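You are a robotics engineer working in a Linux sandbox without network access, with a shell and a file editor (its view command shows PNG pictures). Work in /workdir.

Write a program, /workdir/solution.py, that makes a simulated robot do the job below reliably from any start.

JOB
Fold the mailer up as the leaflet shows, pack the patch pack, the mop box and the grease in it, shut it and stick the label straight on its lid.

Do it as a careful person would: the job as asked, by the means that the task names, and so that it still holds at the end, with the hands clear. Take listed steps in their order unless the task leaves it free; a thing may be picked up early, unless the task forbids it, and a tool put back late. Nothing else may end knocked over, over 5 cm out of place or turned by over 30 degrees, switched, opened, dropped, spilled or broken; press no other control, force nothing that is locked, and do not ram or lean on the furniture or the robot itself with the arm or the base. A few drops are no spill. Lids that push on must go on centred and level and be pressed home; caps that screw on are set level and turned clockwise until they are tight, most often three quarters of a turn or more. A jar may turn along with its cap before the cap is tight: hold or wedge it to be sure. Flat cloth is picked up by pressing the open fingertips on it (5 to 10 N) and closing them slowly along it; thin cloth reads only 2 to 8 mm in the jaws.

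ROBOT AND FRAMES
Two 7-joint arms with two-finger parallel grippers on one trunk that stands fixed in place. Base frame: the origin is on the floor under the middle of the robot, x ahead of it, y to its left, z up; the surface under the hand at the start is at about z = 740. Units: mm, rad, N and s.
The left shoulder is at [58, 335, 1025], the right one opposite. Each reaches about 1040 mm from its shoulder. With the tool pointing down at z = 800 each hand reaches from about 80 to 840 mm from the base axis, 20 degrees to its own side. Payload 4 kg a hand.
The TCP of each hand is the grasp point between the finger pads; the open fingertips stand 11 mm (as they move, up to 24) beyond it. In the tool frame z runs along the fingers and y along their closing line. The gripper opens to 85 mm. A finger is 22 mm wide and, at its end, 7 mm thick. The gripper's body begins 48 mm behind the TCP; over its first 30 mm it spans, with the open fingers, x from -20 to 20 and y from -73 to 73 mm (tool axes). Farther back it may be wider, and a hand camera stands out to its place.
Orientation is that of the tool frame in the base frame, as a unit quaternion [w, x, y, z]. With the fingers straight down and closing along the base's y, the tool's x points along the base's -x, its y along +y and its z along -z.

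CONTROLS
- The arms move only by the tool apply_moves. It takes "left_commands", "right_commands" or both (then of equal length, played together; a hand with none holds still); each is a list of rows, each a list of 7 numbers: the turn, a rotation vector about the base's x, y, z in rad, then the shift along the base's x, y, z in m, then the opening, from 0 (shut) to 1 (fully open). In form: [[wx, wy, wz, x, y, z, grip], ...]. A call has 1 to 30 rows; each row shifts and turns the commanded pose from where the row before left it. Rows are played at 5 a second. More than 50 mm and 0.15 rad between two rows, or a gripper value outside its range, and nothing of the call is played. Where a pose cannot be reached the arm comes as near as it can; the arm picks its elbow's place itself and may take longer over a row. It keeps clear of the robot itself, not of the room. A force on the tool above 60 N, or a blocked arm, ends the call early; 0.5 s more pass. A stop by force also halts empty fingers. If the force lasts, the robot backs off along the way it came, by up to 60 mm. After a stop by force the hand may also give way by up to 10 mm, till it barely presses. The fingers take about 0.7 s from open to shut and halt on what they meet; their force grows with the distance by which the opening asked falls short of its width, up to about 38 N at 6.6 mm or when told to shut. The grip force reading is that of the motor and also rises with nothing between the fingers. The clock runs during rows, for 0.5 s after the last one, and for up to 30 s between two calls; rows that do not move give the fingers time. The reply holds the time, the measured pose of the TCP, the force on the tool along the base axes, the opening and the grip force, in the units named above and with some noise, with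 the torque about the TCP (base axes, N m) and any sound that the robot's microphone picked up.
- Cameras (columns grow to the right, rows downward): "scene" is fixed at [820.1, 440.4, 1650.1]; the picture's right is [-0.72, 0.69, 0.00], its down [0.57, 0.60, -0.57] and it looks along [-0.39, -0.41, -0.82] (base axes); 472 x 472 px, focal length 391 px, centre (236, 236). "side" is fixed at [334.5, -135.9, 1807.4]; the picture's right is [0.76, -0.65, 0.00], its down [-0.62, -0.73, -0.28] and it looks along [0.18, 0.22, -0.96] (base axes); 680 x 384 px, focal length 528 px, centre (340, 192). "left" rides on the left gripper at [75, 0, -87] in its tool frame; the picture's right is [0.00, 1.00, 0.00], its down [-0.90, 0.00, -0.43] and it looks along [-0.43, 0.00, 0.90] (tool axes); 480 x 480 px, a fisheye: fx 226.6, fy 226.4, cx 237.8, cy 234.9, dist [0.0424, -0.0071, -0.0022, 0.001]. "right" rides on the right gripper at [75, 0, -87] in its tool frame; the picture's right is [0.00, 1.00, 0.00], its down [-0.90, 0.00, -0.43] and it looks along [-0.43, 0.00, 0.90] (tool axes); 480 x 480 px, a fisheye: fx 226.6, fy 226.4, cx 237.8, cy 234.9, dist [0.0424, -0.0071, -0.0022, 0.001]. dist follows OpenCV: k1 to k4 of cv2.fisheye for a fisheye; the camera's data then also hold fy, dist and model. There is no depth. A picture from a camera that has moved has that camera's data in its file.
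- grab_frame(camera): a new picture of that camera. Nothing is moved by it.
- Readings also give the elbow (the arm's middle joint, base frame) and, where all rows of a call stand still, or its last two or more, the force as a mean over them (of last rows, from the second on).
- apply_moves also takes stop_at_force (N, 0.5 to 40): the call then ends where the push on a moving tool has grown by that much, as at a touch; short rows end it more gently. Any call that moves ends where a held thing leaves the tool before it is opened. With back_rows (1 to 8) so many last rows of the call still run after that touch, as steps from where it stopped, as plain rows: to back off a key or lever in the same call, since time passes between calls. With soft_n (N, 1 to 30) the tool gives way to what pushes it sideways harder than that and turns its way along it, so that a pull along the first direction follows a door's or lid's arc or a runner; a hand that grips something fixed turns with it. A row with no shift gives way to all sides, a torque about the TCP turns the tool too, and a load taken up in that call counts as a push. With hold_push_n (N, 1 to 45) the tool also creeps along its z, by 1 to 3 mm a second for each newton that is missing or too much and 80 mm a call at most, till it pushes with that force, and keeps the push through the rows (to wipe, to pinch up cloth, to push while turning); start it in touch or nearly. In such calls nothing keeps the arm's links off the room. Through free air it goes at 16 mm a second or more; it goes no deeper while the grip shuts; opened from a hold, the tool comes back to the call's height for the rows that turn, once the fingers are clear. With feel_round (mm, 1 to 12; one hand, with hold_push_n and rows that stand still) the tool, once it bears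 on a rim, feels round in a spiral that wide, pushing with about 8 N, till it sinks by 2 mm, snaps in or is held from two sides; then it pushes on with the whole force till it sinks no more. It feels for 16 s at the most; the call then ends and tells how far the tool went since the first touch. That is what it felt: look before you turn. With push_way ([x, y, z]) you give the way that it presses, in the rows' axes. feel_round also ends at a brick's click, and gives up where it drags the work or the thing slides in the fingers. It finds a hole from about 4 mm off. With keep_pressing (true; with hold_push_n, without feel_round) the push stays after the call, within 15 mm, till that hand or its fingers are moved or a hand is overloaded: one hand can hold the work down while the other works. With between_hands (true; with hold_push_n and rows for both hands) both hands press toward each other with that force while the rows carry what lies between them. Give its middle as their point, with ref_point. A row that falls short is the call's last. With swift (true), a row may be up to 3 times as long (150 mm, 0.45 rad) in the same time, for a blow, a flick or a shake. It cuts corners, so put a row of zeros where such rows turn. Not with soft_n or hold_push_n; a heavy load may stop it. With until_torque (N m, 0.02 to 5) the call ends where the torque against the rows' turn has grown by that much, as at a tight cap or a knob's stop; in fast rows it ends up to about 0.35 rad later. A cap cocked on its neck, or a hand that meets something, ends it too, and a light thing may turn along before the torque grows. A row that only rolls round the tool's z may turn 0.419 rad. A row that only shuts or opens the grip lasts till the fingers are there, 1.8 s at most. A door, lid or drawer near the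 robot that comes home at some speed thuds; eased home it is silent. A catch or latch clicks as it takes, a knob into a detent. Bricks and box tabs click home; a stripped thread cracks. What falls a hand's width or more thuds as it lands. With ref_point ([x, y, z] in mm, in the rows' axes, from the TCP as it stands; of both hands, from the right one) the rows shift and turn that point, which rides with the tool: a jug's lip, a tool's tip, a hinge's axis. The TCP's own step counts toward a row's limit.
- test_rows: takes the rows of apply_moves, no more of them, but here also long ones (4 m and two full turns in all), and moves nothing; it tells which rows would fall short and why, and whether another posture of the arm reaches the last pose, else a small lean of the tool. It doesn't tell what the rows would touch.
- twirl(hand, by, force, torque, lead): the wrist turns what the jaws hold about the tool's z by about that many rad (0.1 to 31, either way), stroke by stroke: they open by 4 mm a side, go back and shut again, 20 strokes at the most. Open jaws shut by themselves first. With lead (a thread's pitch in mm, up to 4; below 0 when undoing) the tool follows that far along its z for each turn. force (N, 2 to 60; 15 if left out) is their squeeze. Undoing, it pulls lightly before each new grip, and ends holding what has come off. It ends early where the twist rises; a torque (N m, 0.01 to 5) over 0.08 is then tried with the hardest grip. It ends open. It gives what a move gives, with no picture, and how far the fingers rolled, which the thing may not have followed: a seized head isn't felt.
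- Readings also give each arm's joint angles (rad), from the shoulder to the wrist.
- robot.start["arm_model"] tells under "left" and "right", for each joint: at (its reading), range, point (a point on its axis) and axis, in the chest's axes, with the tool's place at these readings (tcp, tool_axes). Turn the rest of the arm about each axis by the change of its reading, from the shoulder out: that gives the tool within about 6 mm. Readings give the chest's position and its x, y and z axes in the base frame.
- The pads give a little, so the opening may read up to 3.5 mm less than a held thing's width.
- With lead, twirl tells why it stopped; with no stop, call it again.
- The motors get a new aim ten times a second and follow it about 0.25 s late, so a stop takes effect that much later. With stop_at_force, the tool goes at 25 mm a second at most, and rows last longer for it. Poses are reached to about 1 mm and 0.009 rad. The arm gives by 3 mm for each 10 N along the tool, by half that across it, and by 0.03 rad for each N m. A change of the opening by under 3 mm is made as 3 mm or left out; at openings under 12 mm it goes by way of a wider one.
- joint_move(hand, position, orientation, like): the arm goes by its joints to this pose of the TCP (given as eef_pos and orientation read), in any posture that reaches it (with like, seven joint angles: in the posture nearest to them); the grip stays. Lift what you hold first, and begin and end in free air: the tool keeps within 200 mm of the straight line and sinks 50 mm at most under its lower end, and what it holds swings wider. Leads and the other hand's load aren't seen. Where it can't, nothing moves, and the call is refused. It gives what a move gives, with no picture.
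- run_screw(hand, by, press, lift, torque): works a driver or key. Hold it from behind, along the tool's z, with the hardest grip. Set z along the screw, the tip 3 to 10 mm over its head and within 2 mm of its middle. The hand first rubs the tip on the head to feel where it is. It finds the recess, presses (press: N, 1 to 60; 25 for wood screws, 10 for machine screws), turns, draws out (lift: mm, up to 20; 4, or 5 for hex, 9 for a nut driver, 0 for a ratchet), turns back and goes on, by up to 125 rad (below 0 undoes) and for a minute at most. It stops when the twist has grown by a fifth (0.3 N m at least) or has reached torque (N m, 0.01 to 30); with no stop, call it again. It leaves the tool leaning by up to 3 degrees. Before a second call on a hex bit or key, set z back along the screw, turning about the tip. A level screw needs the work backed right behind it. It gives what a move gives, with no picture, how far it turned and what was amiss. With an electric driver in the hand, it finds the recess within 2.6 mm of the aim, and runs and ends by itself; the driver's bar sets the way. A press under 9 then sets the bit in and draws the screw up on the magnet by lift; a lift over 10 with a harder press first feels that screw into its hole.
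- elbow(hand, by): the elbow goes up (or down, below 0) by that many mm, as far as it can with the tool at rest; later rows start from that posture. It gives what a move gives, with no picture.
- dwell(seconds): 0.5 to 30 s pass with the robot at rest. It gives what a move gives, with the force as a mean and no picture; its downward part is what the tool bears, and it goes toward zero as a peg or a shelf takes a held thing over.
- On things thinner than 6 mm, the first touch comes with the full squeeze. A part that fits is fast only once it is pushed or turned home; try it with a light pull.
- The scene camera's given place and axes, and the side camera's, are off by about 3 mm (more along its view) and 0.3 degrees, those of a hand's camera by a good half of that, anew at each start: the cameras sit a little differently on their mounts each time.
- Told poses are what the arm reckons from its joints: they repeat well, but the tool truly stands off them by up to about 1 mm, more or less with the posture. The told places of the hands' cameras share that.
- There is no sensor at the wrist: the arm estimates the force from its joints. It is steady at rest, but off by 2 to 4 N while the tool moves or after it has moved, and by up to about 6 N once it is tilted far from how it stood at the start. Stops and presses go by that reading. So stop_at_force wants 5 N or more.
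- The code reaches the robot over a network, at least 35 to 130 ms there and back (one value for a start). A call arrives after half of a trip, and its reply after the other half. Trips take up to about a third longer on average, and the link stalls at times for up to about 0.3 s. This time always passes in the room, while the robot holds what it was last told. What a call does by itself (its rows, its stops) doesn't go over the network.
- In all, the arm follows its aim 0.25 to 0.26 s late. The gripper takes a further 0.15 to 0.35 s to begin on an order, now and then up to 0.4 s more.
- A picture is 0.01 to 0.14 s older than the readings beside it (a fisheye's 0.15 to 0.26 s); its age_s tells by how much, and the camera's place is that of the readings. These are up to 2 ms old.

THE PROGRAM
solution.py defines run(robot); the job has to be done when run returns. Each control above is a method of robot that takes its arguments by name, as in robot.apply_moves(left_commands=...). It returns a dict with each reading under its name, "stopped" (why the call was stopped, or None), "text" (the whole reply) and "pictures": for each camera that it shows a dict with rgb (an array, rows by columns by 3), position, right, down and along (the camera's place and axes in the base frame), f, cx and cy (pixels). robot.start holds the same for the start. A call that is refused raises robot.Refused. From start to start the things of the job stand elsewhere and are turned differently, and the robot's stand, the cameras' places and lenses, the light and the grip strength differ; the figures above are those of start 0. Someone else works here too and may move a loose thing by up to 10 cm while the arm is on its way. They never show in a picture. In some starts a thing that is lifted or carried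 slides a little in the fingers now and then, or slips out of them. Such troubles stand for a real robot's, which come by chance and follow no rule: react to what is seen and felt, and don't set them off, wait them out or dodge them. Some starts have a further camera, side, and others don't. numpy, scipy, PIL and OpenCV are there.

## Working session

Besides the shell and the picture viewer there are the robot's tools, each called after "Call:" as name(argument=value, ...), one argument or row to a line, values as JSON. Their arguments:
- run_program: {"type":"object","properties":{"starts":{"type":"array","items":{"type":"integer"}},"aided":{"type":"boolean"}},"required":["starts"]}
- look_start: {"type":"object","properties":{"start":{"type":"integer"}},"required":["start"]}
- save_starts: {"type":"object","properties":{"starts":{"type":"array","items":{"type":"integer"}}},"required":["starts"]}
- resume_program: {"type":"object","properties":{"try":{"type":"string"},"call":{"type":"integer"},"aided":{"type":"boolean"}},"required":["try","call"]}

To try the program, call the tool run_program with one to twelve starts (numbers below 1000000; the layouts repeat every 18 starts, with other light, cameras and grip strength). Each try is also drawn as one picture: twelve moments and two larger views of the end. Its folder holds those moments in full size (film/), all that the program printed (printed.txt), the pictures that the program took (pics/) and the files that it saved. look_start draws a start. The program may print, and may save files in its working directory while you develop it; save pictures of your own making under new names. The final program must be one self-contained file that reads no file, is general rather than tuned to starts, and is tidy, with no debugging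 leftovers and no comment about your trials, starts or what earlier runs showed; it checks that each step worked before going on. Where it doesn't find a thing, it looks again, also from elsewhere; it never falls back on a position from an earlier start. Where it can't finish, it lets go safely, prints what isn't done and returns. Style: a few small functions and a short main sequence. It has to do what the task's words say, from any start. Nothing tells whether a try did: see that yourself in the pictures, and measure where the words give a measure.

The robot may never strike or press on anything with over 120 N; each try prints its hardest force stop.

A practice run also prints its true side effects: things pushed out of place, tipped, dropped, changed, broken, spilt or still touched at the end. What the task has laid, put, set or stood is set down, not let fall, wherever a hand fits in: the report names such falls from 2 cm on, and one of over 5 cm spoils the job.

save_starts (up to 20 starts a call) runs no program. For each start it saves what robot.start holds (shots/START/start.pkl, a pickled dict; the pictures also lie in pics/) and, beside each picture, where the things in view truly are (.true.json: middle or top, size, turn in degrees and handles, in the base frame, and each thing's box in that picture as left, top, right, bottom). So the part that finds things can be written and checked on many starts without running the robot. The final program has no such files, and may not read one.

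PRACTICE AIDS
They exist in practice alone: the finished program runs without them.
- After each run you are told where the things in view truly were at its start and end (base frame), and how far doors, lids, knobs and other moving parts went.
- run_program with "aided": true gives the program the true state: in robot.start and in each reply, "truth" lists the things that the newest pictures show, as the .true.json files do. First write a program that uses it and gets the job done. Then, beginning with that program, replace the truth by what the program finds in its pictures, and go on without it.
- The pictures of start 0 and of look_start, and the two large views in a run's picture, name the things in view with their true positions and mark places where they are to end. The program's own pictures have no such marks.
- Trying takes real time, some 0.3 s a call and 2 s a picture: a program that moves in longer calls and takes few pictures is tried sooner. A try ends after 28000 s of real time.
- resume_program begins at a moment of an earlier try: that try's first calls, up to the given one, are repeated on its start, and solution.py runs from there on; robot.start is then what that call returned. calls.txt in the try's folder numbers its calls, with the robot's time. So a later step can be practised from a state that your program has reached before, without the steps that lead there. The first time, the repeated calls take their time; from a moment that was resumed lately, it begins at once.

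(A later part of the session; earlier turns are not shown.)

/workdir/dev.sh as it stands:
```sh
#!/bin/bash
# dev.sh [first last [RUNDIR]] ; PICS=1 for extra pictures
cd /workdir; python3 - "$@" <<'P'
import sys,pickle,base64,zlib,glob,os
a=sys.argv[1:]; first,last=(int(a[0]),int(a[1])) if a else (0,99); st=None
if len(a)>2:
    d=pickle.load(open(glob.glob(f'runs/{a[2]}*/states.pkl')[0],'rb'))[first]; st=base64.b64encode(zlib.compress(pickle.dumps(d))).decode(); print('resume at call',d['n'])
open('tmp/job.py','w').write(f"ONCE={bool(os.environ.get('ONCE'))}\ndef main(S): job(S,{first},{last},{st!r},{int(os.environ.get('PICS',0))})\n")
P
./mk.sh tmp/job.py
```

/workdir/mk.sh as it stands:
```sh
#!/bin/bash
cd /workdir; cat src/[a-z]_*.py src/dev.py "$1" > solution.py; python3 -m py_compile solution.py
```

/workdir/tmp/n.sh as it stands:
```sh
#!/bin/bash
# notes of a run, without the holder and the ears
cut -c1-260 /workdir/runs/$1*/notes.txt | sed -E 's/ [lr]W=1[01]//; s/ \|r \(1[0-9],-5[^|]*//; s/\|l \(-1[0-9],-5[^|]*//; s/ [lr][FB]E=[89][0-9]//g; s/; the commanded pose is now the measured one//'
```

```bash
cd /workdir && cat src/b_vision.py
```

```text
# ---------------------------------------------------------------- seeing

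TINTS = {"card": (18, 41, 0.35), "grease": (41, 60, 0.6), "patch pack": (85, 165, 0.18), "mop box": (195, 245, 0.38)}
SIZES = {"patch pack": (85, 50, 18), "mop box": (90, 40, 17), "grease": (85, 28, 20)}
LABEL_HEIGHT = 75.6
CELL = 4.0
GRID = np.stack(np.meshgrid(np.arange(200, 960, CELL), np.arange(-700, 700, CELL), indexing="ij"), -1)


class View:
    """A picture from a hand's camera, with its colours balanced on the black gripper and the grey table."""

    def __init__(self, picture, shift):
        self.picture, self.shift = picture, shift
        self.axes = np.array([picture["right"], picture["down"], picture["along"]]).T
        rgb = cv2.GaussianBlur(picture["rgb"].astype(np.float32), (0, 0), 0.8)
        palm = rgb[390:470, 200:280].mean((0, 1)) + 1
        rgb /= (palm / palm[1]) ** 0.75
        high, low = rgb.max(2), rgb.min(2)
        grey = (high - low < 0.13 * high) & (high > 0.6 * np.percentile(high, 90))
        rgb /= np.median(rgb[grey], 0).astype(np.float32) if grey.any() else 150
        self.hue, self.saturation, self.light = cv2.split(cv2.cvtColor(rgb, cv2.COLOR_RGB2HSV))

    def project(self, points):
        p = self.picture
        x, y, z = np.moveaxis((points - np.array(p["position"])) @ self.axes - self.shift, -1, 0)
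        radius = np.hypot(x, y) + 1e-9
        angle = np.minimum(np.arctan2(radius, z), 1.5)
        bent = angle * np.polyval([*p["dist"][::-1], 1], angle ** 2) / radius
        return np.stack([p["cx"] + p["f"] * bent * x, p["cy"] + p["fy"] * bent * y], -1)

    def sample(self, image, points):
        pixels = self.project(points).astype(np.float32)
        return cv2.remap(image.astype(np.float32), pixels[..., 0], pixels[..., 1], cv2.INTER_LINEAR)

    def plan(self, image, z):
        """The image as seen from above on the table's grid, for things at this height."""
        return self.sample(image, np.dstack([GRID, np.full(GRID.shape[:2], z)]))

    def tint(self, name):
        """For each pixel, 1 where it has this colour, -1 where it has not and 0 where it is too dark to tell."""
        if name == "white":
            return np.clip((self.light - 0.8) / 0.25, -1, 1) * (self.saturation < 0.2) * (self.light > 0.05)
        if name == "paper":
            return -self.tint("card")
        first, last, full = TINTS[name]
        share = self.saturation * (self.hue > first) * (self.hue < last) / full
        return np.clip(4 * share - 2, -1, 1) * np.clip((self.light - 0.22) / 0.15, 0, 1)


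def outline(corners, step=25):
    """The corners of a polygon, with points between them so that its sides can bend in a picture."""
    corners = np.array(corners, float)
    return np.vstack([np.linspace(a, b, int(np.linalg.norm(b - a) // step) + 1, endpoint=False)
                      for a, b in zip(corners, np.roll(corners, -1, 0))])


def rectangle(u0, u1, v0, v1, w=0.0):
    return outline([(u0, v0, w), (u1, v0, w), (u1, v1, w), (u0, v1, w)])


def cuboid(length, width, height):
    foot = np.array([(-1, -1, 0), (1, -1, 0), (1, 1, 0), (-1, 1, 0)]) * [length / 2, width / 2, 0]
    top = foot + height * Z
    return [outline(top)] + [outline([foot[i - 1], foot[i], top[i], top[i - 1]]) for i in range(4)]


class Match:
    """Rates how well a shape covers one colour in some views, and finds its best figures."""

    def __init__(self, views, tint, shape, rim=False):
        self.views, self.shape, self.rim = views, shape, rim
        self.tints = [cv2.resize(view.tint(tint), None, fx=2, fy=2) for view in views]

    def rate(self, figures):
        """The sum of the colour over the shape, and over how many pixels it could be seen."""
        faces = self.shape(figures)
        ends = np.cumsum([len(face) for face in faces])[:-1]
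        total = seen = 0.0
        for view, tint in zip(self.views, self.tints):
            pixels = 2 * view.project(np.vstack(faces)) + 0.5
            low = np.clip(pixels.min(0), 0, len(tint) - 2).astype(int)
            part = tint[low[1]:, low[0]:][tuple(slice(int(n) + 2) for n in np.maximum(pixels.max(0) - low, 0)[::-1])]
            cover = np.zeros(part.shape, np.float32)
            for index, face in enumerate(np.split(np.round((pixels - low) * 16).astype(np.int32), ends)):
                cv2.fillPoly(cover, [face], -1 if self.rim and index == 0 else 1, shift=4)
            cover *= part
            total, seen = total + cover.sum(), seen + np.abs(cover).sum()
        return total, seen

    def best(self, guesses):
        return max(guesses, key=lambda guess: self.rate(guess)[0])

    def fit(self, guess, steps, cost=0):
        """Improves the figures named in steps, at a cost for each step from the guess; returns them and the share that fits."""
        best, score = dict(guess), self.rate(guess)[0]
        for scale in 0.5 ** np.arange(7):
            for _ in range(12):
                before = score
                for name, sign in itertools.product(steps, (1, -1)):
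                    trial = {**best, name: best[name] + sign * scale * steps[name]}
                    rating = self.rate(trial)[0] - cost * sum(abs(trial[key] - guess[key]) / steps[key] for key in steps)
                    if rating > score:
                        best, score = trial, rating
                if score == before:
                    break
        total, seen = self.rate(best)
        return best, total / (seen + 50)


def frame_of(figures):
    return Frame(figures["x"], figures["y"], figures["z"], figures["yaw"])


def figures_of(frame):
    return dict(zip("xyz", frame.origin), yaw=frame.yaw)


def blobs(mask):
    """The points of the table's grid in each connected part of the mask, the largest first."""
    count, labels = cv2.connectedComponents(cv2.morphologyEx(mask.astype(np.uint8), cv2.MORPH_CLOSE, np.ones((3, 3))))
    return sorted((GRID[labels == i] for i in range(1, count)), key=len, reverse=True)


def mirrored(half):
    return half + [(-u, v) for u, v in half[::-1]]


def blank_panels():
    """Each panel of the blank: its parent, a point on its crease, the crease's axis and its outline."""
    panels = {"floor": (None, (0, 56.5), -X, mirrored([(98.3, -56.5), (98.3, 56.5)])),
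              "front": ("floor", (0, -56.5), -X, mirrored([(95, -56.5), (95, -114)])),
              "back": ("floor", (0, 56.5), X, mirrored([(95, 56.5), (95, 114.6)])),
              "lid": ("back", (0, 114.6), X, mirrored([(87, 114.6), (87, 224.3)])),
              "tuck": ("lid", (0, 224.3), X, mirrored([(82, 224.3), (81, 262), (77, 271), (67, 276.5)]))}
    ear = [(95, 59), (147.5, 59), (147.5, 97), (124, 110), (95, 112.5)]
    for hand, s in SIDE.items():
        for name, parent, corners in (
                ("front ear", "front", [(u, -v) for u, v in ear]), ("back ear", "back", ear),
                ("outer", "floor", [(98.3, -58.5), (156.4, -58.5), (156.4, 58.5), (98.3, 58.5)]),
                ("top", hand + " outer", [(156.4, -58.5), (163.1, -58.5), (163.1, 58.5), (156.4, 58.5)]),
                ("inner", hand + " top", [(163.1, -54), (220.3, -51), (220.3, 51), (163.1, 54)]),
                ("wing", "lid", [(87, 118), (100, 122), (115, 134), (128, 150), (136, 167), (136, 201), (87, 217)])):
            panels[f"{hand} {name}"] = (parent, (s * corners[0][0], 0), -s * Y, [(s * u, v) for u, v in corners])
    return {name: (parent, np.array([*point, 1.4]), axis, outline([(u, v, 0) for u, v in corners]))
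            for name, (parent, point, axis, corners) in panels.items()}


PANELS = blank_panels()


def mailer_faces(figures):
    """Both faces of every panel, for a place and the angles of the creases."""
    frame = frame_of(figures)
    placed, faces = {None: (frame.R, frame.origin)}, []
    for name, (parent, point, axis, corners) in PANELS.items():
        R, shift = placed[parent]
        if figures.get(name):
            fold = turn(axis, figures[name])
            R, shift = R @ fold, shift + R @ (point - fold @ point)
        placed[name] = R, shift
        faces += [(corners + w * Z) @ R.T + shift for w in (0, 2.8)]
    return faces


def find_blank(views, z):
    """The figures of the flat blank, wherever it lies, or None."""
    match = Match(views, "card", mailer_faces)
    parts = blobs(sum(view.plan(view.tint("card"), z + 2) for view in views) > 0.3)
    guesses = [dict(zip("xyz", [*part.mean(0), z] - turn(Z, yaw) @ [0, 57, 0]), yaw=yaw) for part in parts[:2] for yaw in range(-180, 180, 12)]
    figures, share = match.fit(match.best(guesses), dict(x=12, y=12, yaw=4)) if guesses else (None, 0)
    return figures if share > 0.85 else None


def camera_shifts(views, blank):
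    """How far each hand's camera sits off its told place, from where the views (left and right by turns) show the blank."""
    rows, offsets = [np.diag([0, 0] + [0.3] * 6)], [np.zeros(8)]
    for index, view in enumerate(views):
        figures, share = Match([view], "card", mailer_faces).fit(blank, dict(x=3, y=3, yaw=0.5))
        points = np.vstack(mailer_faces(figures))
        seen = view.sample(view.tint("card"), 0.97 * points[None] + 0.03 * points.mean(0))[0] > 0.5
        if share > 0.85 and seen.mean() > 0.4:
            rays = points[seen] - view.picture["position"]
            row = np.eye(2, 8)
            row[:, 2 + index % 2 * 3:][:, :3] = np.c_[-np.eye(2), (rays[:, :2] / rays[:, 2:]).mean(0)] @ view.axes
            rows.append(row)
            offsets.append((frame_of(figures).point([0, 57, 0]) - frame_of(blank).point([0, 57, 0]))[:2])
    return np.linalg.lstsq(np.vstack(rows), np.concatenate(offsets), rcond=None)[0][2:].reshape(2, 3)


def fit_item(views, name, place):
    """The frame of an item near this one, with its long side along u, and the share of it that fits."""
    def faces(figures):
        return [frame_of(figures).point(face) for face in cuboid(*SIZES[name] + np.clip(figures["blur"], 0, 5) * (X + Y))]

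    figures, share = Match(views, name, faces).fit(dict(figures_of(place), blur=2), dict(x=6, y=6, yaw=8, blur=1))
    return frame_of(figures), share


def find_item(views, name, z):
    """The frame of an item on the table, or None."""
    length, width, height = SIZES[name]
    for part in blobs(np.max([view.plan(view.tint(name), z + height) for view in views], 0) > 0.5)[:4]:
        if 0.35 < len(part) * CELL ** 2 / (length * width) < 3:
            u, v = np.linalg.svd(part - part.mean(0), full_matrices=False)[2][0]
            place, share = fit_item(views, name, Frame(*part.mean(0), z, np.degrees(np.arctan2(v, u))))
            if share > 0.5:
                return place
    return None


def fit_label(views, place):
    """The frame of the label near this one, by its white back half on the dark feeder, and the share that fits."""
    faces = [rectangle(-57, 57, -2, 55), rectangle(-45, 45, -2, 30)]
    match = Match(views, "white", lambda figures: [frame_of(figures).point(face) for face in faces], rim=True)
    figures, share = match.fit(figures_of(place), dict(x=4, y=4, yaw=4))
    return frame_of(figures), share


def find_label(views, z):
    """The frame of the label on its feeder, or None."""
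    u, v = np.meshgrid(np.arange(-60, 61, 8.0), np.arange(0, 81, 8.0))
    white = (np.abs(u) < 45) & (v < 30)
    weight = np.where(white, 1 / white.sum(), -1 / (~white).sum())
    plans = [view.plan(view.tint("white"), z + LABEL_HEIGHT) for view in views]
    best = (0, None)
    for yaw in range(-150, -29, 8):
        cells = np.round(np.stack([u, v], -1) @ turn(Z, yaw)[:2, :2].T / CELL).astype(int) + 26
        kernel = np.zeros((53, 53), np.float32)
        np.add.at(kernel, (cells[..., 0], cells[..., 1]), weight)
        rating = sum(cv2.filter2D(plan, -1, kernel, borderType=cv2.BORDER_CONSTANT) for plan in plans)
        if rating.max() > best[0]:
            best = rating.max(), Frame(*GRID.reshape(-1, 2)[rating.argmax()], z + LABEL_HEIGHT, yaw)
    place, share = fit_label(views, best[1]) if best[1] else (None, 0)
    return place if share > 0.6 else None


def bare_table(views, z):
    """The cells of the grid on which some view shows nothing but the table."""
    bare = np.zeros(GRID.shape[:2], bool)
    for view in views:
        shade = np.log(cv2.GaussianBlur(view.light, (0, 0), 1) + 0.05)
        slope = np.hypot(cv2.Sobel(shade, -1, 1, 0), cv2.Sobel(shade, -1, 0, 1)) / 8
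        plain = (slope < 0.025) & (view.saturation < 0.09) & (view.light > 0.5)
        count, labels = cv2.connectedComponents((view.plan(plain, z) > 0.5).astype(np.uint8), connectivity=4)
        for i in range(1, count):
            if (labels == i).sum() * CELL ** 2 > 160 ** 2 and GRID[labels == i][:, 0].min() < 560:
                bare |= labels == i
    return bare
```

Call:
resume_program(
  try="041_start29",
  call=169,
  aided=true,
)

```text
start 29: the program ran to its end; ended at 533 s after 92 calls; force stops 0; side effects: none; picture: runs/043_start29/film.png
truly, at the start (base frame, mm): mailer middle [521.0, 54.0, 741.0], turned -86.0 degrees; patch pack middle [576.0, 365.0, 749.0], turned -75.0 degrees; mailer inside top [525.0, 55.0, 743.0], turned -86.0 degrees; mop box middle [473.0, 408.0, 748.0], turned 77.0 degrees; grease middle [593.0, -319.0, 750.0], turned -99.0 degrees; label middle [660.0, -305.0, 816.0], turned -69.0 degrees; mailer right inner wall middle [533.0, -137.0, 741.0], turned to 0.0 degrees (shut 90.0, open 0.0); mailer right wall top middle [531.0, -105.0, 741.0], turned to 0.0 degrees (shut 90.0, open 0.0); mailer right outer wall middle [529.0, -73.0, 741.0], turned to -0.0 degrees (shut 90.0, open 0.0); mailer right front ear middle [445.0, -71.0, 741.0], turned to -0.0 degrees (shut 90.0, open 0.0); label feeder middle [709.0, -286.0, 777.0], turned -69.0 degrees; mailer right back ear middle [613.0, -60.0, 741.0], turned to 0.0 degrees (shut 90.0, open 0.0); mailer left front ear middle [429.0, 168.0, 741.0], turned to -0.0 degrees (shut 90.0, open 0.0); mailer left outer wall middle [513.0, 182.0, 741.0], turned to -0.0 degrees (shut 90.0, open 0.0); mailer left wall top middle [511.0, 214.0, 741.0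], turned to 0.0 degrees (shut 90.0, open 0.0); mailer left inner wall middle [509.0, 246.0, 741.0], turned to 0.0 degrees (shut 90.0, open 0.0)
truly, at the end (base frame, mm): mailer middle [555.0, 65.0, 741.0], turned -90.0 degrees; patch pack middle [576.0, 365.0, 749.0], turned -75.0 degrees; mailer inside top [559.0, 65.0, 743.0], turned -90.0 degrees; mop box middle [473.0, 408.0, 748.0], turned 77.0 degrees; grease middle [593.0, -319.0, 750.0], turned -99.0 degrees; label middle [660.0, -305.0, 816.0], turned -69.0 degrees; mailer left lid wing middle [619.0, 173.0, 855.0], turned to 10.8 degrees (shut 90.0, open 0.0); mailer left inner wall middle [555.0, 184.0, 803.0], turned to 71.3 degrees (shut 90.0, open 0.0); mailer left wall top middle [555.0, 207.0, 784.0], turned to 32.8 degrees (shut 90.0, open 0.0); mailer tuck flap middle [630.0, 65.0, 934.0], turned to 0.0 degrees (shut 90.0, open 0.0); mailer left front ear middle [518.0, 161.0, 773.0], turned to 86.9 degrees (shut 90.0, open 0.0); mailer left outer wall middle [555.0, 185.0, 761.0], turned to 42.1 degrees (shut 90.0, open 0.0); mailer left back ear middle [590.0, 162.0, 771.0], turned to 85.7 degrees (shut 90.0, open 0.0); mailer lid middle [623.0, 65.0, 854.0], turned to 0.3 degrees (shut 90.0, open 0.0); mailer right lid wing middle [623.0, -43.0, 855.0], turned to 0.1 degrees (shut 90.0, open 0.0); mailer right inner wall middle [555.0, -127.0, 742.0], turned to 0.3 degrees (shut 90.0, open 0.0)
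truly, parts that move: mailer right inner wall turns from 90 (shut) to 0 (open) degrees: 0 at the start, 0 to 0.4 on the way, 0.3 at the end; mailer right wall top turns from 90 (shut) to 0 (open) degrees: 0 at the start, 0 to 0.4 on the way, 0.3 at the end; mailer right outer wall turns from 90 (shut) to 0 (open) degrees: -0 at the start, -0 to 8.6 on the way, 0 at the end; mailer right front ear turns from 90 (shut) to 0 (open) degrees: -0 at the start, -0 to 88.4 on the way, 88.2 at the end; mailer right back ear turns from 90 (shut) to 0 (open) degrees: 0 at the start, 0 to 85.9 on the way, 85.7 at the end; mailer left front ear turns from 90 (shut) to 0 (open) degrees: -0 at the start, -0 to 90 on the way, 86.9 at the end; mailer left outer wall turns from 90 (shut) to 0 (open) degrees: -0 at the start, -0 to 90.5 on the way, 42.1 at the end; mailer left wall top turns from 90 (shut) to 0 (open) degrees: 0 at the start, 0 to 67.6 on the way, 32.8 at the end
FAILED 5 roll the left wall it was not seen to work
```

```bash
cd /workdir && tmp/n.sh 043; ls runs/043*/pics | head -50
```

```text
[174] locate: q0.97 (554,65) -89.4 F=82 B=85 lO=45 lT=54 lI=43 || M(-0.6,0.9,0.1) -1 t0 | lO=43 lT=36 lI=69
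=== 5 roll the left wall from call 174 t=378
[177] wall gripped: M(-1.6,-0.1,1.1) 0 t0 | F=87 B=82 lI=69
[179] carried: M(-1.0,0.0,1.1) 0 t0 | F=86 B=81 lI=69
[182] raised: M(-1.0,1.0,0.1) 0 t0 | F=87 lO=90 lT=36 lI=69 |l (-80,-23,56) d(0,0,0) f(-4,1,-2) g49.7
[184] creased: M(-1.0,1.0,0.1) 0 t0 | F=87 lO=89 lT=50 lI=90 |l (-93,-19,50) d(0,1,2) f(-3,2,3) g20.7
[186] rolled: M(-1.0,2.0,1.1) 0 t0 | F=87 lO=90 lT=59 lI=119 |l (-94,-10,13) d(2,-0,1) f(1,1,1) g9.9
[188] on top: M(-2.0,2.0,0.1) 0 t0 | F=86 lO=51 lT=38 lI=76 |l (-92,5,71) d(1,1,0) f(-1,0,0) g0.0
[191] pressed: M(-2.0,2.0,0.1) 0 t0 | F=86 lBE=104 lO=59 lT=35 lI=85 |l (-84,5,64) d(9,1,-7) f(4,-10,40) g0.0
[203] locate: q0.97 (553,65) -89.2 F=82 B=85 lO=53 lT=54 lI=43 || M(-1.0,2.0,0.1) -1 t0 | lO=52 lT=35 lI=70
[206] wall gripped: M(-1.0,-0.0,1.1) 0 t0 | F=87 B=82 lI=70
[208] carried: M(-2.0,0.0,1.1) 0 t1 | F=86 B=82 lI=70
[211] raised: M(-1.0,1.0,0.1) 0 t0 | F=87 lO=89 lT=36 lI=70 |l (-81,-23,56) d(-0,0,1) f(-6,2,-1) g50.8
[213] creased: M(-1.0,1.0,0.1) 0 t0 | F=87 lO=89 lT=50 lI=90 |l (-93,-19,50) d(-0,1,2) f(-4,1,2) g20.7
[215] rolled: M(-1.0,3.0,0.1) 0 t0 | F=87 lO=90 lT=60 lI=119 |l (-95,-9,13) d(1,1,0) f(2,-2,0) g11.3
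[217] on top: M(-2.0,2.0,0.1) 0 t0 | F=86 lO=51 lT=38 lI=75 |l (-93,4,71) d(-0,0,0) f(-1,2,-0) g0.0
[220] pressed: M(-2.0,3.0,0.1) 0 t0 | F=86 lBE=102 lO=59 lT=34 lI=86 |l (-84,4,64) d(9,0,-7) f(6,-8,39) g0.0
[232] locate: q0.97 (554,66) -89.3 F=82 B=85 lO=54 lT=54 lI=43 || M(-0.5,1.5,0.1) -1 t0 | lO=52 lT=34 lI=71
[235] wall gripped: M(-0.5,0.5,1.1) 0 t0 | F=87 B=83 lI=71
[237] carried: M(-1.0,0.0,1.1) 0 t0 | F=86 B=82 lI=71
[240] raised: M(-1.0,1.0,0.1) 0 t0 | F=87 lO=88 lT=36 lI=71 |l (-81,-23,55) d(-1,0,0) f(-3,0,-2) g50.8
[242] creased: M(-1.0,1.0,0.1) 0 t0 | F=87 lO=87 lT=50 lI=91 |l (-94,-19,49) d(-1,1,2) f(-4,1,1) g20.7
[244] rolled: M(0.0,3.0,1.1) 0 t0 | F=87 lO=90 lT=58 lI=120 |l (-94,-10,14) d(2,0,1) f(2,-0,0) g11.5
[246] on top: M(-1.0,3.0,0.1) 0 t0 | F=87 lO=40 lT=36 lI=81 |l (-94,4,72) d(-1,-0,1) f(-2,2,1) g0.0
[249] pressed: M(-1.0,3.0,0.1) 0 t0 | F=87 lO=41 lT=36 lI=88 |l (-90,4,65) d(3,0,-6) f(-2,-12,41) g0.0
[261] locate: q0.97 (553,65) -89.6 F=82 B=85 lO=44 lT=56 lI=43 || M(0.0,1.7,0.1) -0 t0 | lO=42 lT=33 lI=71
FAILED it was not seen to work
211_left.json
211_left.png
212_right.json
212_right.png
242_left.json
242_left.png
243_right.json
243_right.png
273_left.json
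273_left.png
274_right.json
274_right.png
304_left.json
304_left.png
305_right.json
305_right.png
```

View /workdir/runs/043_start29/film.png

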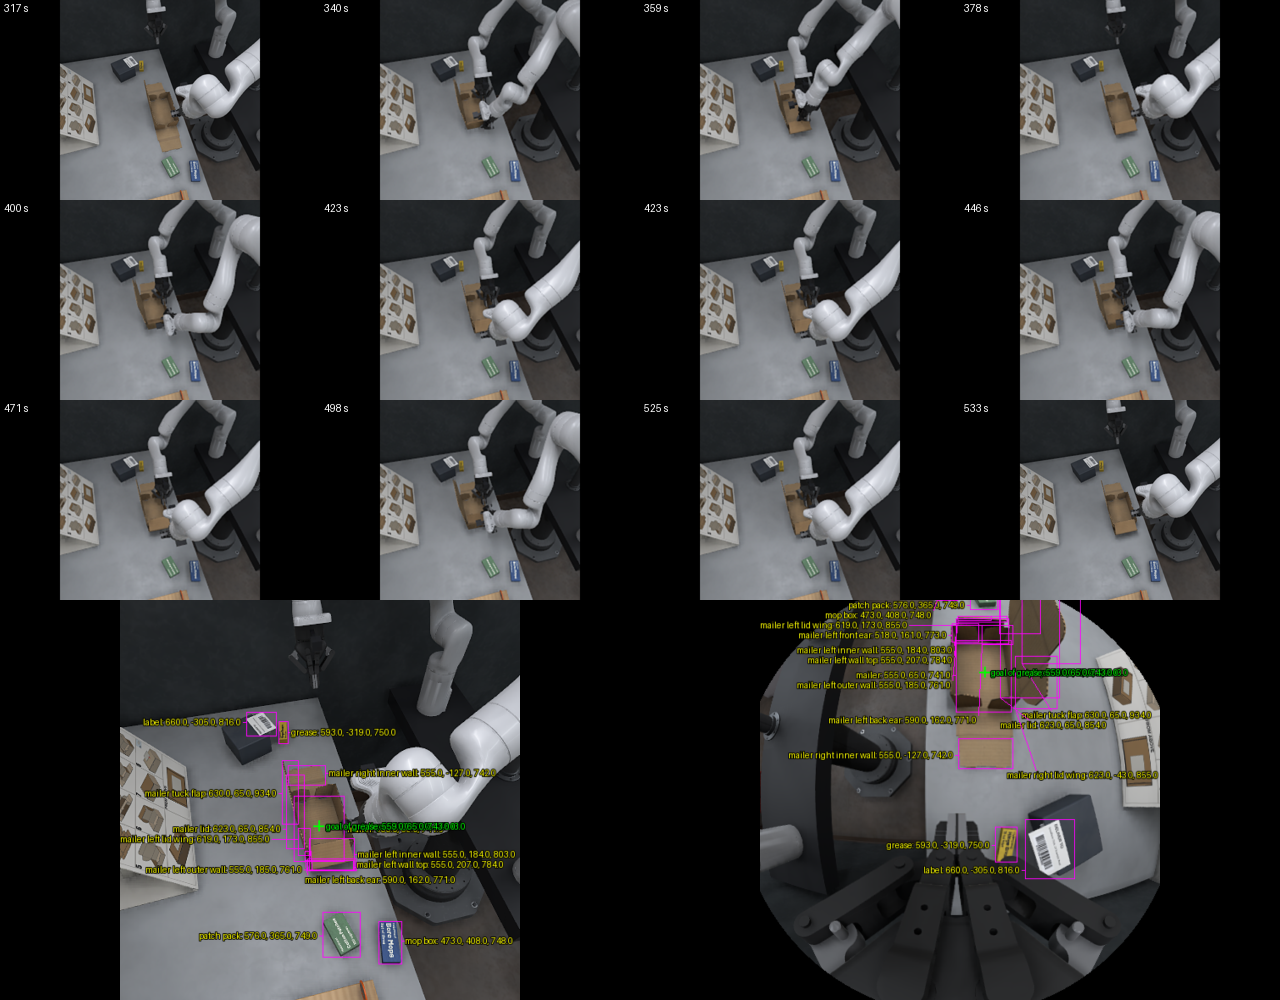

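```bash
cd /workdir && tmp/n.sh 041; echo; tmp/n.sh 040; echo; tmp/n.sh 039; ls runs | tail -12; grep -n "roll" -A14 runs/038_start2[15]/notes.txt | cut -c1-250 | grep -v "^--" | tail -60
```

```text
=== 5 roll the left wall from call 136 t=317
[139] wall gripped: M(-1.0,0.7,1.1) 0 t0 | F=87 B=83
[141] carried: M(-1.0,0.0,1.1) 0 t0 | F=87 B=82
[148] rolled: M(-2.0,3.0,0.1) 0 t0 | F=86 lO=90 lT=65 lI=113 |l (-97,-11,18) d(0,-1,-0) f(-0,1,-0) g14.7
[150] out 4 down 0: M(-3.0,3.0,1.1) 0 t0 | F=86 lO=90 lT=65 lI=115 |l (-99,-11,18) d(2,-1,-0) f(2,0,-2) g15.2
[152] out 4 down 5: M(-3.0,3.0,0.1) 0 t0 | F=86 lO=90 lT=65 lI=115 |l (-99,-11,14) d(2,-1,1) f(2,-0,2) g15.2
[154] out 7 down 5: M(-4.0,2.0,0.1) 0 t0 | F=86 lO=90 lT=65 lI=115 |l (-100,-11,14) d(4,-1,0) f(4,-1,1) g15.6
[156] out 7 down 9: M(-4.0,2.0,0.1) 0 t0 | F=86 lO=90 lT=64 lI=116 |l (-101,-11,11) d(3,-1,2) f(3,-0,2) g15.6
[158] out 7 down 13: M(-4.0,2.0,0.1) 0 t0 | F=86 lO=90 lT=64 lI=115 |l (-101,-11,7) d(3,-1,1) f(5,-0,3) g15.6
[160] on top: M(-4.0,2.0,0.1) 0 t0 | F=86 lO=41 lT=40 lI=79 |l (-94,3,70) d(-1,-1,-1) f(-0,2,-1) g0.0
[162] pressed: M(-4.0,2.0,0.1) 0 t0 | F=86 lO=44 lT=39 lI=83 |l (-89,4,66) d(4,-0,-5) f(2,-8,31) g0.0
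=== 6 roll the right wall from call 169 t=374
[174] wall gripped: M(-1.0,-1.0,0.1) 0 t0 | F=87 B=82 lO=43 lT=36 lI=69 
[176] carried: M(-0.0,-1.0,1.1) 0 t1 | F=86 B=81 lO=43 lT=36 lI=68 
[182] near 84 72: M(-2.0,2.0,0.1) 1 t0 | F=87 lO=43 lI=68 rO=90 rT=48 rI=10 |r (92,-20,67) d(-0,-0,1) f(-0,-3,1) g21.2
[184] near 85 65: M(-2.0,2.0,0.1) 1 t0 | F=87 lO=43 lI=68 rO=90 rT=59 rI=12 |r (92,-20,63) d(-1,0,3) f(-0,-4,5) g19.6
[186] near 85 61: M(-2.0,2.0,0.1) 1 t0 | F=87 lO=43 lI=68 rO=90 rT=67 rI=12 |r (91,-19,61) d(-2,1,5) f(2,-3,8) g19.6
[188] near 85 58: M(-2.0,2.0,0.1) 1 t0 | F=87 lO=43 lI=68 rO=90 rT=78 rI=12 |r (91,-19,58) d(-2,1,6) f(-0,-1,9) g20.7
[190] near 85 55: M(-2.0,2.0,0.1) 1 t0 | F=87 lO=43 lI=68 rO=90 rT=88 rI=12 |r (91,-19,55) d(-2,1,6) f(-1,-2,9) g20.7
[192] near 85 70: M(-2.0,2.0,0.1) 1 t0 | F=87 lO=43 lI=68 rO=90 rT=60 rI=5 |r (93,-20,64) d(-0,-0,-0) f(-1,1,-2) g18.4
[194] rolled: M(-1.0,2.0,0.1) 1 t0 | F=87 lO=43 lI=68 rO=90 rT=78 rI=102 |r (93,-10,15) d(-3,-0,3) f(-3,-2,1) g12.9
[196] on top: M(-1.0,2.0,1.1) 1 t0 | F=87 lO=43 lI=68 rO=90 rT=78 rI=101 |r (92,4,70) d(-1,0,-1) f(1,-1,-1) g0.0
   [197] heard: click, click
[198] pressed: M(-1.0,2.0,0.1) 1 t0 | F=87 lO=43 lI=68 rO=90 rT=94 rI=86 |r (91,4,63) d(-2,-0,-8) f(3,-12,33) g0.0

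=== 5 roll the left wall from call 136 t=317
[139] wall gripped: M(-1.0,0.7,1.1) 0 t0 | F=87 B=83
[141] carried: M(-1.0,0.0,1.1) 0 t0 | F=86 B=82
[147] roll 100: M(0.0,5.0,0.1) -1 t0 | F=86 lO=90 lT=65 lI=37 |l (-77,-20,40) d(0,-1,1) f(-2,0,1) g58.4
[149] roll 130: M(0.0,4.0,0.1) -1 t0 | F=86 lO=90 lT=70 lI=60 |l (-78,-14,26) d(0,-1,1) f(0,1,-1) g48.8
[151] roll 150: M(0.0,4.0,0.1) -1 t0 | F=86 lO=88 lT=77 lI=74 |l (-83,-10,17) d(-0,-0,1) f(-1,-1,-0) g37.3
[153] roll 165: M(0.0,4.0,0.1) 0 t0 | F=86 lO=89 lT=79 lI=87 |l (-89,-11,13) d(0,-1,-0) f(-1,1,0) g24.4
[155] roll 175: M(-1.0,4.0,0.1) 0 t0 | F=86 lO=89 lT=74 lI=97 |l (-91,-11,13) d(2,-1,1) f(3,-1,1) g16.8
[157] roll 180: M(-2.0,4.0,0.1) 0 t0 | F=86 lO=90 lT=70 lI=109 |l (-95,-10,14) d(1,-0,1) f(1,-2,2) g10.8
[159] gap 7: M(-2.0,4.0,0.1) 0 t0 | F=86 lO=90 lT=70 lI=110 |l (-96,-11,14) d(-0,-1,1) f(1,-1,1) g9.2
[161] gap 12: M(-2.0,4.0,0.1) 0 t0 | F=86 lO=90 lT=69 lI=109 |l (-96,-11,12) d(-0,-1,-0) f(-0,1,-2) g11.5
[163] gap 16: M(-2.0,3.0,0.1) 0 t0 | F=86 lO=90 lT=70 lI=106 |l (-95,-11,13) d(0,-1,0) f(1,1,-0) g16.1
[165] on top: M(-2.0,3.0,0.1) 0 t0 | F=86 lO=51 lT=46 lI=68 |l (-93,4,71) d(-0,0,0) f(-1,1,2) g0.0
[167] pressed: M(-2.0,3.0,0.1) 0 t0 | F=86 lO=56 lT=42 lI=78 |l (-87,4,65) d(6,-0,-6) f(2,-9,32) g0.0
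[179] locate: q0.97 (554,66) -89.2 F=82 B=85 lFE=103 lO=54 lT=93 lI=86 rFE=103 || M(-0.7,1.1,0.1) -1 t0 | lO=51 lT=42 lI=64
FAILED it was not seen to work

=== 5 roll the left wall from call 136 t=317
[139] wall gripped: M(-1.0,0.7,1.1) 0 t0 | F=87 B=83
[141] carried: M(-1.0,0.0,1.1) 0 t0 | F=86 B=82
[148] squeezed: M(-1.0,4.0,0.1) 0 t0 | F=86 lO=90 lT=65 lI=115 |l (-95,-11,12) d(1,-1,-0) f(1,0,0) g9.2
[150] dragged: M(-1.0,4.0,0.1) 0 t0 | F=86 lO=90 lT=68 lI=112 |l (-94,-10,10) d(1,0,-3) f(-1,-8,27) g9.7
[152] on top: M(-2.0,4.0,0.1) 0 t0 | F=86 lO=90 lT=41 lI=125 |l (-95,3,61) d(-2,-1,-10) f(-6,-6,19) g8.7
[154] pressed: M(-2.0,4.0,0.1) 0 t0 | F=86 lO=90 lT=60 lI=120 |l (-95,5,55) d(-2,1,-16) f(-7,-4,21) g9.2
   [156] stopped in row 9 (left hand): the held thing left the tool
[167] locate: q0.97 (553,96) -89.6 F=82 B=79 lFE=103 lO=-38 lT=-46 rFE=103 || M(-1.4,3.0,0.1) -0 t0 | F=79 B=79 lO=50 lT=9 lI=74
[170] wall gripped: M(-1.4,0.0,1.1) -0 t0 | F=86 B=78 lO=50 rFE=71
[172] carried: M(-2.0,0.0,1.1) 0 t1 | F=86 B=78 lO=50 rFE=71
[179] squeezed: M(1.0,3.0,0.1) -1 t0 | F=87 lO=48 lT=41 lI=78 rFE=71 |l (-99,-12,23) d(-3,-2,10) f(-4,-5,14) g57.5 |r (20,-55,25) d(2,3,6) f(3,-4,7) g3.2
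[181] dragged: M(1.0,4.0,0.1) -1 t0 | F=87 lBE=75 lO=37 lT=42 lI=79 rFE=71 |l (-102,-11,17) d(-7,-1,5) f(-8,-3,29) g72.0 |r (20,-55,25) d(2,3,6) f(4,-3,7) g3.2
[183] on top: M(1.0,4.0,0.1) -1 t0 | F=86 lO=38 lT=25 lI=99 rFE=71 |l (-92,3,65) d(1,-1,-6) f(-1,-6,20) g0.0 |r (20,-55,25) d(2,3,6) f(3,-1,7) g3.2
[185] pressed: M(1.0,4.0,0.1) -1 t0 | F=87 lO=39 lT=25 lI=100 rFE=71 |l (-91,4,64) d(2,-0,-7) f(-1,-8,30) g0.0 |r (20,-54,25) d(2,3,6) f(3,-0,6) g3.2
   [186] stopped in row 1 (left hand): the held thing left the tool
[198] locate: q0.97 (552,66) -89.2 F=82 B=82 lFE=103 lO=-42 lT=-46 lI=-1 rFE=103 || M(-1.0,3.6,0.1) -1 t0 | lO=43 lT=17 lI=74
[201] wall gripped: M(-2.0,0.7,1.1) 0 t0 | F=87 B=81 rFE=71
[203] carried: M(-2.0,0.0,1.1) 0 t0 | F=87 B=81 lO=43 rFE=71
[210] squeezed: M(1.0,3.0,0.1) -1 t0 | F=87 lO=49 lT=39 lI=81 rFE=71 |l (-99,-12,22) d(-4,-2,10) f(-5,-2,11) g60.0 |r (20,-55,24) d(2,3,5) f(4,-4,10) g3.2
   [211] stopped in row 3 (left hand): the held thing left the tool
[212] dragged: M(3.0,4.0,1.1) -1 t0 | F=87 lO=45 lT=34 lI=87 rFE=71 |l (-101,-11,21) d(0,0,0) f(-4,-0,4) g58.4 |r (22,-54,24) d(0,0,0) f(1,-2,-1) g2.8
   [213] stopped in row 3 (left hand): the held thing left the tool
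   [214] stopped in row 3 (left hand): the held thing left the tool
   [215] stopped in row 1 (left hand): the held thing left the tool
[217] on top: M(2.0,3.0,1.1) -1 t0 | F=86 lO=34 lT=20 lI=88 rFE=71 |l (-94,4,71) d(-1,0,0) f(0,0,2) g0.0 |r (21,-55,25) d(0,0,-0) f(0,-1,-3) g2.8
[219] pressed: M(3.0,-0.0,1.1) -3 t0 | F=92 lO=22 lT=28 lI=112 rFE=71 |l (-92,9,44) d(1,5,-27) f(-0,-1,26) g0.0 |r (20,-57,25) d(-0,-2,-0) f(-1,0,-1) g4.8
[231] locate: q0.97 (552,67) -89.2 F=82 B=82 lFE=103 lO=-41 lT=-45 lI=3 rFE=103 || M(-0.3,2.8,0.1) -1 t0 | F=79 lO=37 lT=10 lI=60
FAILED it was not seen to work
037_start30
037_start33
037_start34
037_start35
038_start21
038_start25
038_start29
039_start29
040_start29
041_start29
042_start29
043_start29
```

```bash
cd /workdir && sed -n '/^def straddle/,$p' tmp/d_keep.py; ls tmp
```

```text
a.png
arm.py
b.png
c1.py
c2.py
c3.py
c4.py
c5.py
c6.py
c7.py
c8.py
chk.py
col.py
d1.py
d_keep.py
e1.py
ed.py
fake.py
g.py
geo.py
hand.py
hist.pkl
job.py
job2.py
k1.py
k2.py
k3.py
k4.py
l1.py
l2.py
lay.py
lib.py
lib0.py
log.pkl
m.py
m_left0.png
m_left1.png
m_right0.png
m_right1.png
m_scene0.png
m_scene1.png
m_side0.png
m_side1.png
mm.py
mont.py
n.sh
notes.txt
o.py
o0.png
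o1.png
p1.py
p2.py
p3.py
post.py
s1.py
shift18.pkl
shift19.pkl
shift20.pkl
shift21.pkl
shift22.pkl
shift23.pkl
shift24.pkl
shift25.pkl
shift26.pkl
shift27.pkl
shift28.pkl
shift29.pkl
shift30.pkl
shift31.pkl
shift32.pkl
shift33.pkl
shift34.pkl
shift35.pkl
src_old
tr.py
v.py
v1.py
v2.py
v3.py
v4.py
v5.py
v6.py
v7.py
v8.py
```

```bash
cd /workdir && PICS=1 ./dev.sh 5 99 038_start29
```

```text
resume at call 136
```

Call:
resume_program(
  try="038_start29",
  call=136,
  aided=true,
)

```text
start 29: the program ran to its end; ended at 536 s after 120 calls; force stops 0; side effects: none; picture: runs/044_start29/film.png
truly, at the start (base frame, mm): mailer middle [521.0, 54.0, 741.0], turned -86.0 degrees; patch pack middle [576.0, 365.0, 749.0], turned -75.0 degrees; mailer inside top [525.0, 55.0, 743.0], turned -86.0 degrees; mop box middle [473.0, 408.0, 748.0], turned 77.0 degrees; grease middle [593.0, -319.0, 750.0], turned -99.0 degrees; label middle [660.0, -305.0, 816.0], turned -69.0 degrees; mailer right inner wall middle [533.0, -137.0, 741.0], turned to 0.0 degrees (shut 90.0, open 0.0); mailer right wall top middle [531.0, -105.0, 741.0], turned to 0.0 degrees (shut 90.0, open 0.0); mailer right outer wall middle [529.0, -73.0, 741.0], turned to -0.0 degrees (shut 90.0, open 0.0); mailer right front ear middle [445.0, -71.0, 741.0], turned to -0.0 degrees (shut 90.0, open 0.0); label feeder middle [709.0, -286.0, 777.0], turned -69.0 degrees; mailer right back ear middle [613.0, -60.0, 741.0], turned to 0.0 degrees (shut 90.0, open 0.0); mailer left front ear middle [429.0, 168.0, 741.0], turned to -0.0 degrees (shut 90.0, open 0.0); mailer left outer wall middle [513.0, 182.0, 741.0], turned to -0.0 degrees (shut 90.0, open 0.0); mailer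 left wall top middle [511.0, 214.0, 741.0], turned to 0.0 degrees (shut 90.0, open 0.0); mailer left inner wall middle [509.0, 246.0, 741.0], turned to 0.0 degrees (shut 90.0, open 0.0)
truly, at the end (base frame, mm): mailer middle [555.0, 65.0, 741.0], turned -90.0 degrees; patch pack middle [576.0, 365.0, 749.0], turned -75.0 degrees; mailer inside top [559.0, 65.0, 743.0], turned -90.0 degrees; mop box middle [473.0, 408.0, 748.0], turned 77.0 degrees; grease middle [593.0, -319.0, 750.0], turned -99.0 degrees; label middle [660.0, -305.0, 816.0], turned -69.0 degrees; mailer left lid wing middle [617.0, 173.0, 855.0], turned to 10.8 degrees (shut 90.0, open 0.0); mailer left inner wall middle [555.0, 176.0, 802.0], turned to 63.7 degrees (shut 90.0, open 0.0); mailer left wall top middle [555.0, 203.0, 788.0], turned to 46.0 degrees (shut 90.0, open 0.0); mailer tuck flap middle [627.0, 65.0, 934.0], turned to 0.0 degrees (shut 90.0, open 0.0); mailer left front ear middle [518.0, 162.0, 773.0], turned to 85.6 degrees (shut 90.0, open 0.0); mailer left outer wall middle [555.0, 183.0, 763.0], turned to 47.3 degrees (shut 90.0, open 0.0); mailer left back ear middle [589.0, 162.0, 771.0], turned to 85.5 degrees (shut 90.0, open 0.0); mailer lid middle [621.0, 65.0, 854.0], turned to 0.3 degrees (shut 90.0, open 0.0); mailer right lid wing middle [621.0, -43.0, 855.0], turned to 0.1 degrees (shut 90.0, open 0.0); mailer right wall top middle [555.0, -68.0, 790.0], turned to 48.4 degrees (shut 90.0, open 0.0)
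truly, parts that move: mailer right inner wall turns from 90 (shut) to 0 (open) degrees: 0 at the start, 0 to 112.1 on the way, 64.7 at the end; mailer right wall top turns from 90 (shut) to 0 (open) degrees: 0 at the start, 0 to 96 on the way, 48.4 at the end; mailer right outer wall turns from 90 (shut) to 0 (open) degrees: -0 at the start, -0 to 90.4 on the way, 51.6 at the end; mailer right front ear turns from 90 (shut) to 0 (open) degrees: -0 at the start, -0 to 105.9 on the way, 86.8 at the end; mailer right back ear turns from 90 (shut) to 0 (open) degrees: 0 at the start, 0 to 117.5 on the way, 86 at the end; mailer left front ear turns from 90 (shut) to 0 (open) degrees: -0 at the start, -0 to 90.4 on the way, 85.6 at the end; mailer left outer wall turns from 90 (shut) to 0 (open) degrees: -0 at the start, -0 to 90.4 on the way, 47.3 at the end; mailer left wall top turns from 90 (shut) to 0 (open) degrees: 0 at the start, 0 to 85.7 on the way, 46 at the end
FAILED 6 roll the right wall it was not seen to work
```

```bash
cd /workdir && tmp/n.sh 044
```

```text
=== 5 roll the left wall from call 136 t=317
[139] wall gripped: M(-1.0,0.7,1.1) 0 t0 | F=87 B=83
[141] carried: M(-1.0,0.0,1.1) 0 t0 | F=86 B=82
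[146] raised: M(1.0,6.0,0.1) -1 t0 | F=86 lO=90 lT=59 lI=12 |l (-83,-25,64) d(-0,-0,1) f(-3,-2,2) g45.5
[148] creased: M(1.0,5.0,0.1) -1 t0 | F=86 lO=90 lT=86 lI=41 |l (-92,-20,51) d(1,0,4) f(-2,1,5) g20.7
[150] rolled: M(-1.0,4.0,0.1) 0 t0 | F=86 lO=90 lT=70 lI=106 |l (-94,-10,17) d(2,0,5) f(0,-2,8) g12.9
[152] on top: M(-2.0,3.0,0.1) 0 t0 | F=86 lO=90 lT=70 lI=109 |l (-93,3,71) d(-0,-1,0) f(-1,2,-2) g0.0
[155] pressed: M(-2.0,4.0,0.1) 0 t0 | F=86 lO=90 lT=70 lI=108 |l (-93,4,66) d(0,0,-5) f(-4,-12,40) g0.0
[167] locate: q0.96 (558,65) -89.8 F=82 B=87 lFE=103 lO=91 lT=93 lI=86 rFE=103 || M(-1.0,-3.0,0.1) -0 t0 | F=87 lO=90 lT=70 lI=108
=== 6 roll the right wall from call 167 t=374
[170] wall gripped: M(-1.0,-1.0,1.1) -0 t0 | F=87 B=84 lO=78 lT=46 lI=75 
[172] carried: M(-1.0,-1.0,1.1) 0 t1 | F=87 B=84 lO=78 lT=46 lI=75 
[177] raised: M(-3.0,1.0,0.1) 1 t0 | F=87 lO=77 lT=46 lI=75 rO=90 rT=56 rI=12 |r (82,-25,65) d(-0,-0,2) f(3,-3,-0) g45.5
[179] creased: M(-3.0,1.0,0.1) 1 t0 | F=87 lO=77 lT=47 lI=74 rO=89 rT=96 rI=9 |r (92,-20,53) d(-1,0,6) f(1,-3,8) g19.6
[181] rolled: M(-2.0,2.0,0.1) 1 t0 | F=86 lO=77 lT=47 lI=75 rO=89 rT=84 rI=83 |r (89,-9,20) d(-6,1,8) f(-4,-3,8) g19.6
[183] on top: M(-1.0,1.0,1.1) 0 t0 | F=86 lO=77 lI=75 rO=38 rT=62 rI=55 |r (92,4,72) d(-1,-0,1) f(0,-0,2) g0.0
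[186] pressed: M(-1.0,2.0,0.1) 0 t0 | F=86 lO=77 lI=75 rFE=106 rBE=106 rO=40 rT=59 rI=65 |r (87,5,64) d(-6,1,-7) f(3,-13,40) g0.0
[198] locate: q0.98 (559,69) -90.8 F=82 B=86 lFE=103 lO=91 lT=93 lI=86 rFE=103 rO=40 rT=63 rI=43 || M(0.2,0.9,0.1) -1 t0 | lO=51 lT=46 lI=64 rI=47
[201] wall gripped: M(-1.7,-0.2,1.1) -0 t0 | F=87 B=83 lO=49 lT=46 lI=64 
[203] carried: M(-1.0,0.0,1.1) 0 t1 | F=86 B=81 lO=49 lT=46 lI=64 
[206] raised: M(-1.0,0.0,1.1) 0 t0 | F=87 lO=49 lI=64 rO=89 rT=54 rI=47 |r (80,-24,55) d(-0,-1,0) f(2,-2,-1) g50.4
[208] creased: M(-1.0,1.0,0.1) 0 t0 | F=87 lO=49 lI=64 rO=90 rT=71 rI=67 |r (92,-19,49) d(-1,1,2) f(-0,-1,2) g20.0
[210] rolled: M(-2.0,2.0,0.1) 0 t0 | F=87 lO=49 lI=64 rO=90 rT=70 rI=105 |r (92,-10,18) d(-4,0,5) f(-3,-1,5) g13.1
[212] on top: M(-2.0,2.0,1.1) 0 t0 | F=87 lO=49 lI=64 rO=90 rT=71 rI=104 |r (92,4,71) d(-1,0,-0) f(-1,-1,-0) g0.0
[215] pressed: M(-2.0,2.0,0.1) 1 t0 | F=86 lO=49 lI=64 rO=90 rT=71 rI=104 |r (90,5,65) d(-3,1,-6) f(5,-15,41) g0.0
[227] locate: q0.98 (556,67) -89.4 F=82 B=84 lFE=103 lO=91 lT=93 lI=86 rFE=103 rO=50 rT=68 rI=43 || M(0.7,-0.7,0.1) -1 t0 | lO=49 lT=46 lI=64 rT=52
[230] wall gripped: M(-0.2,0.3,0.1) 0 t0 | F=87 B=81 lO=47 lT=46 lI=64 rI=61 
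[232] carried: M(0.0,0.0,1.1) 0 t0 | F=87 B=80 lO=47 lT=46 lI=64 rI=61 
[235] raised: M(0.0,1.0,1.1) 0 t0 | F=87 lO=47 lI=64 rO=90 rT=52 rI=60 |r (81,-23,55) d(0,0,-0) f(2,-1,-4) g50.8
[237] creased: M(0.0,1.0,0.1) 0 t0 | F=87 lO=47 lI=64 rO=90 rT=67 rI=70 |r (93,-19,49) d(0,1,2) f(1,-1,1) g20.5
[239] rolled: M(-2.0,2.0,0.1) 1 t0 | F=87 lO=47 lI=64 rO=90 rT=67 rI=112 |r (93,-10,17) d(-3,-0,4) f(-1,-4,7) g11.5
[241] on top: M(-1.0,2.0,1.1) 0 t0 | F=87 lO=47 lI=64 rO=52 rT=51 rI=63 |r (93,4,71) d(-0,0,-0) f(1,-1,-0) g0.0
[244] pressed: M(-1.0,2.0,0.1) 0 t0 | F=86 lO=47 lI=64 rBE=118 rO=66 rT=47 rI=71 |r (77,4,62) d(-16,0,-9) f(-8,-11,39) g0.0
[256] locate: q0.97 (552,65) -88.9 F=82 B=86 lFE=103 lO=91 lT=93 lI=86 rFE=103 rO=51 rT=68 rI=43 || M(-0.0,3.3,0.1) -1 t0 | lO=47 lT=46 lI=64 rT=48
FAILED it was not seen to work
```

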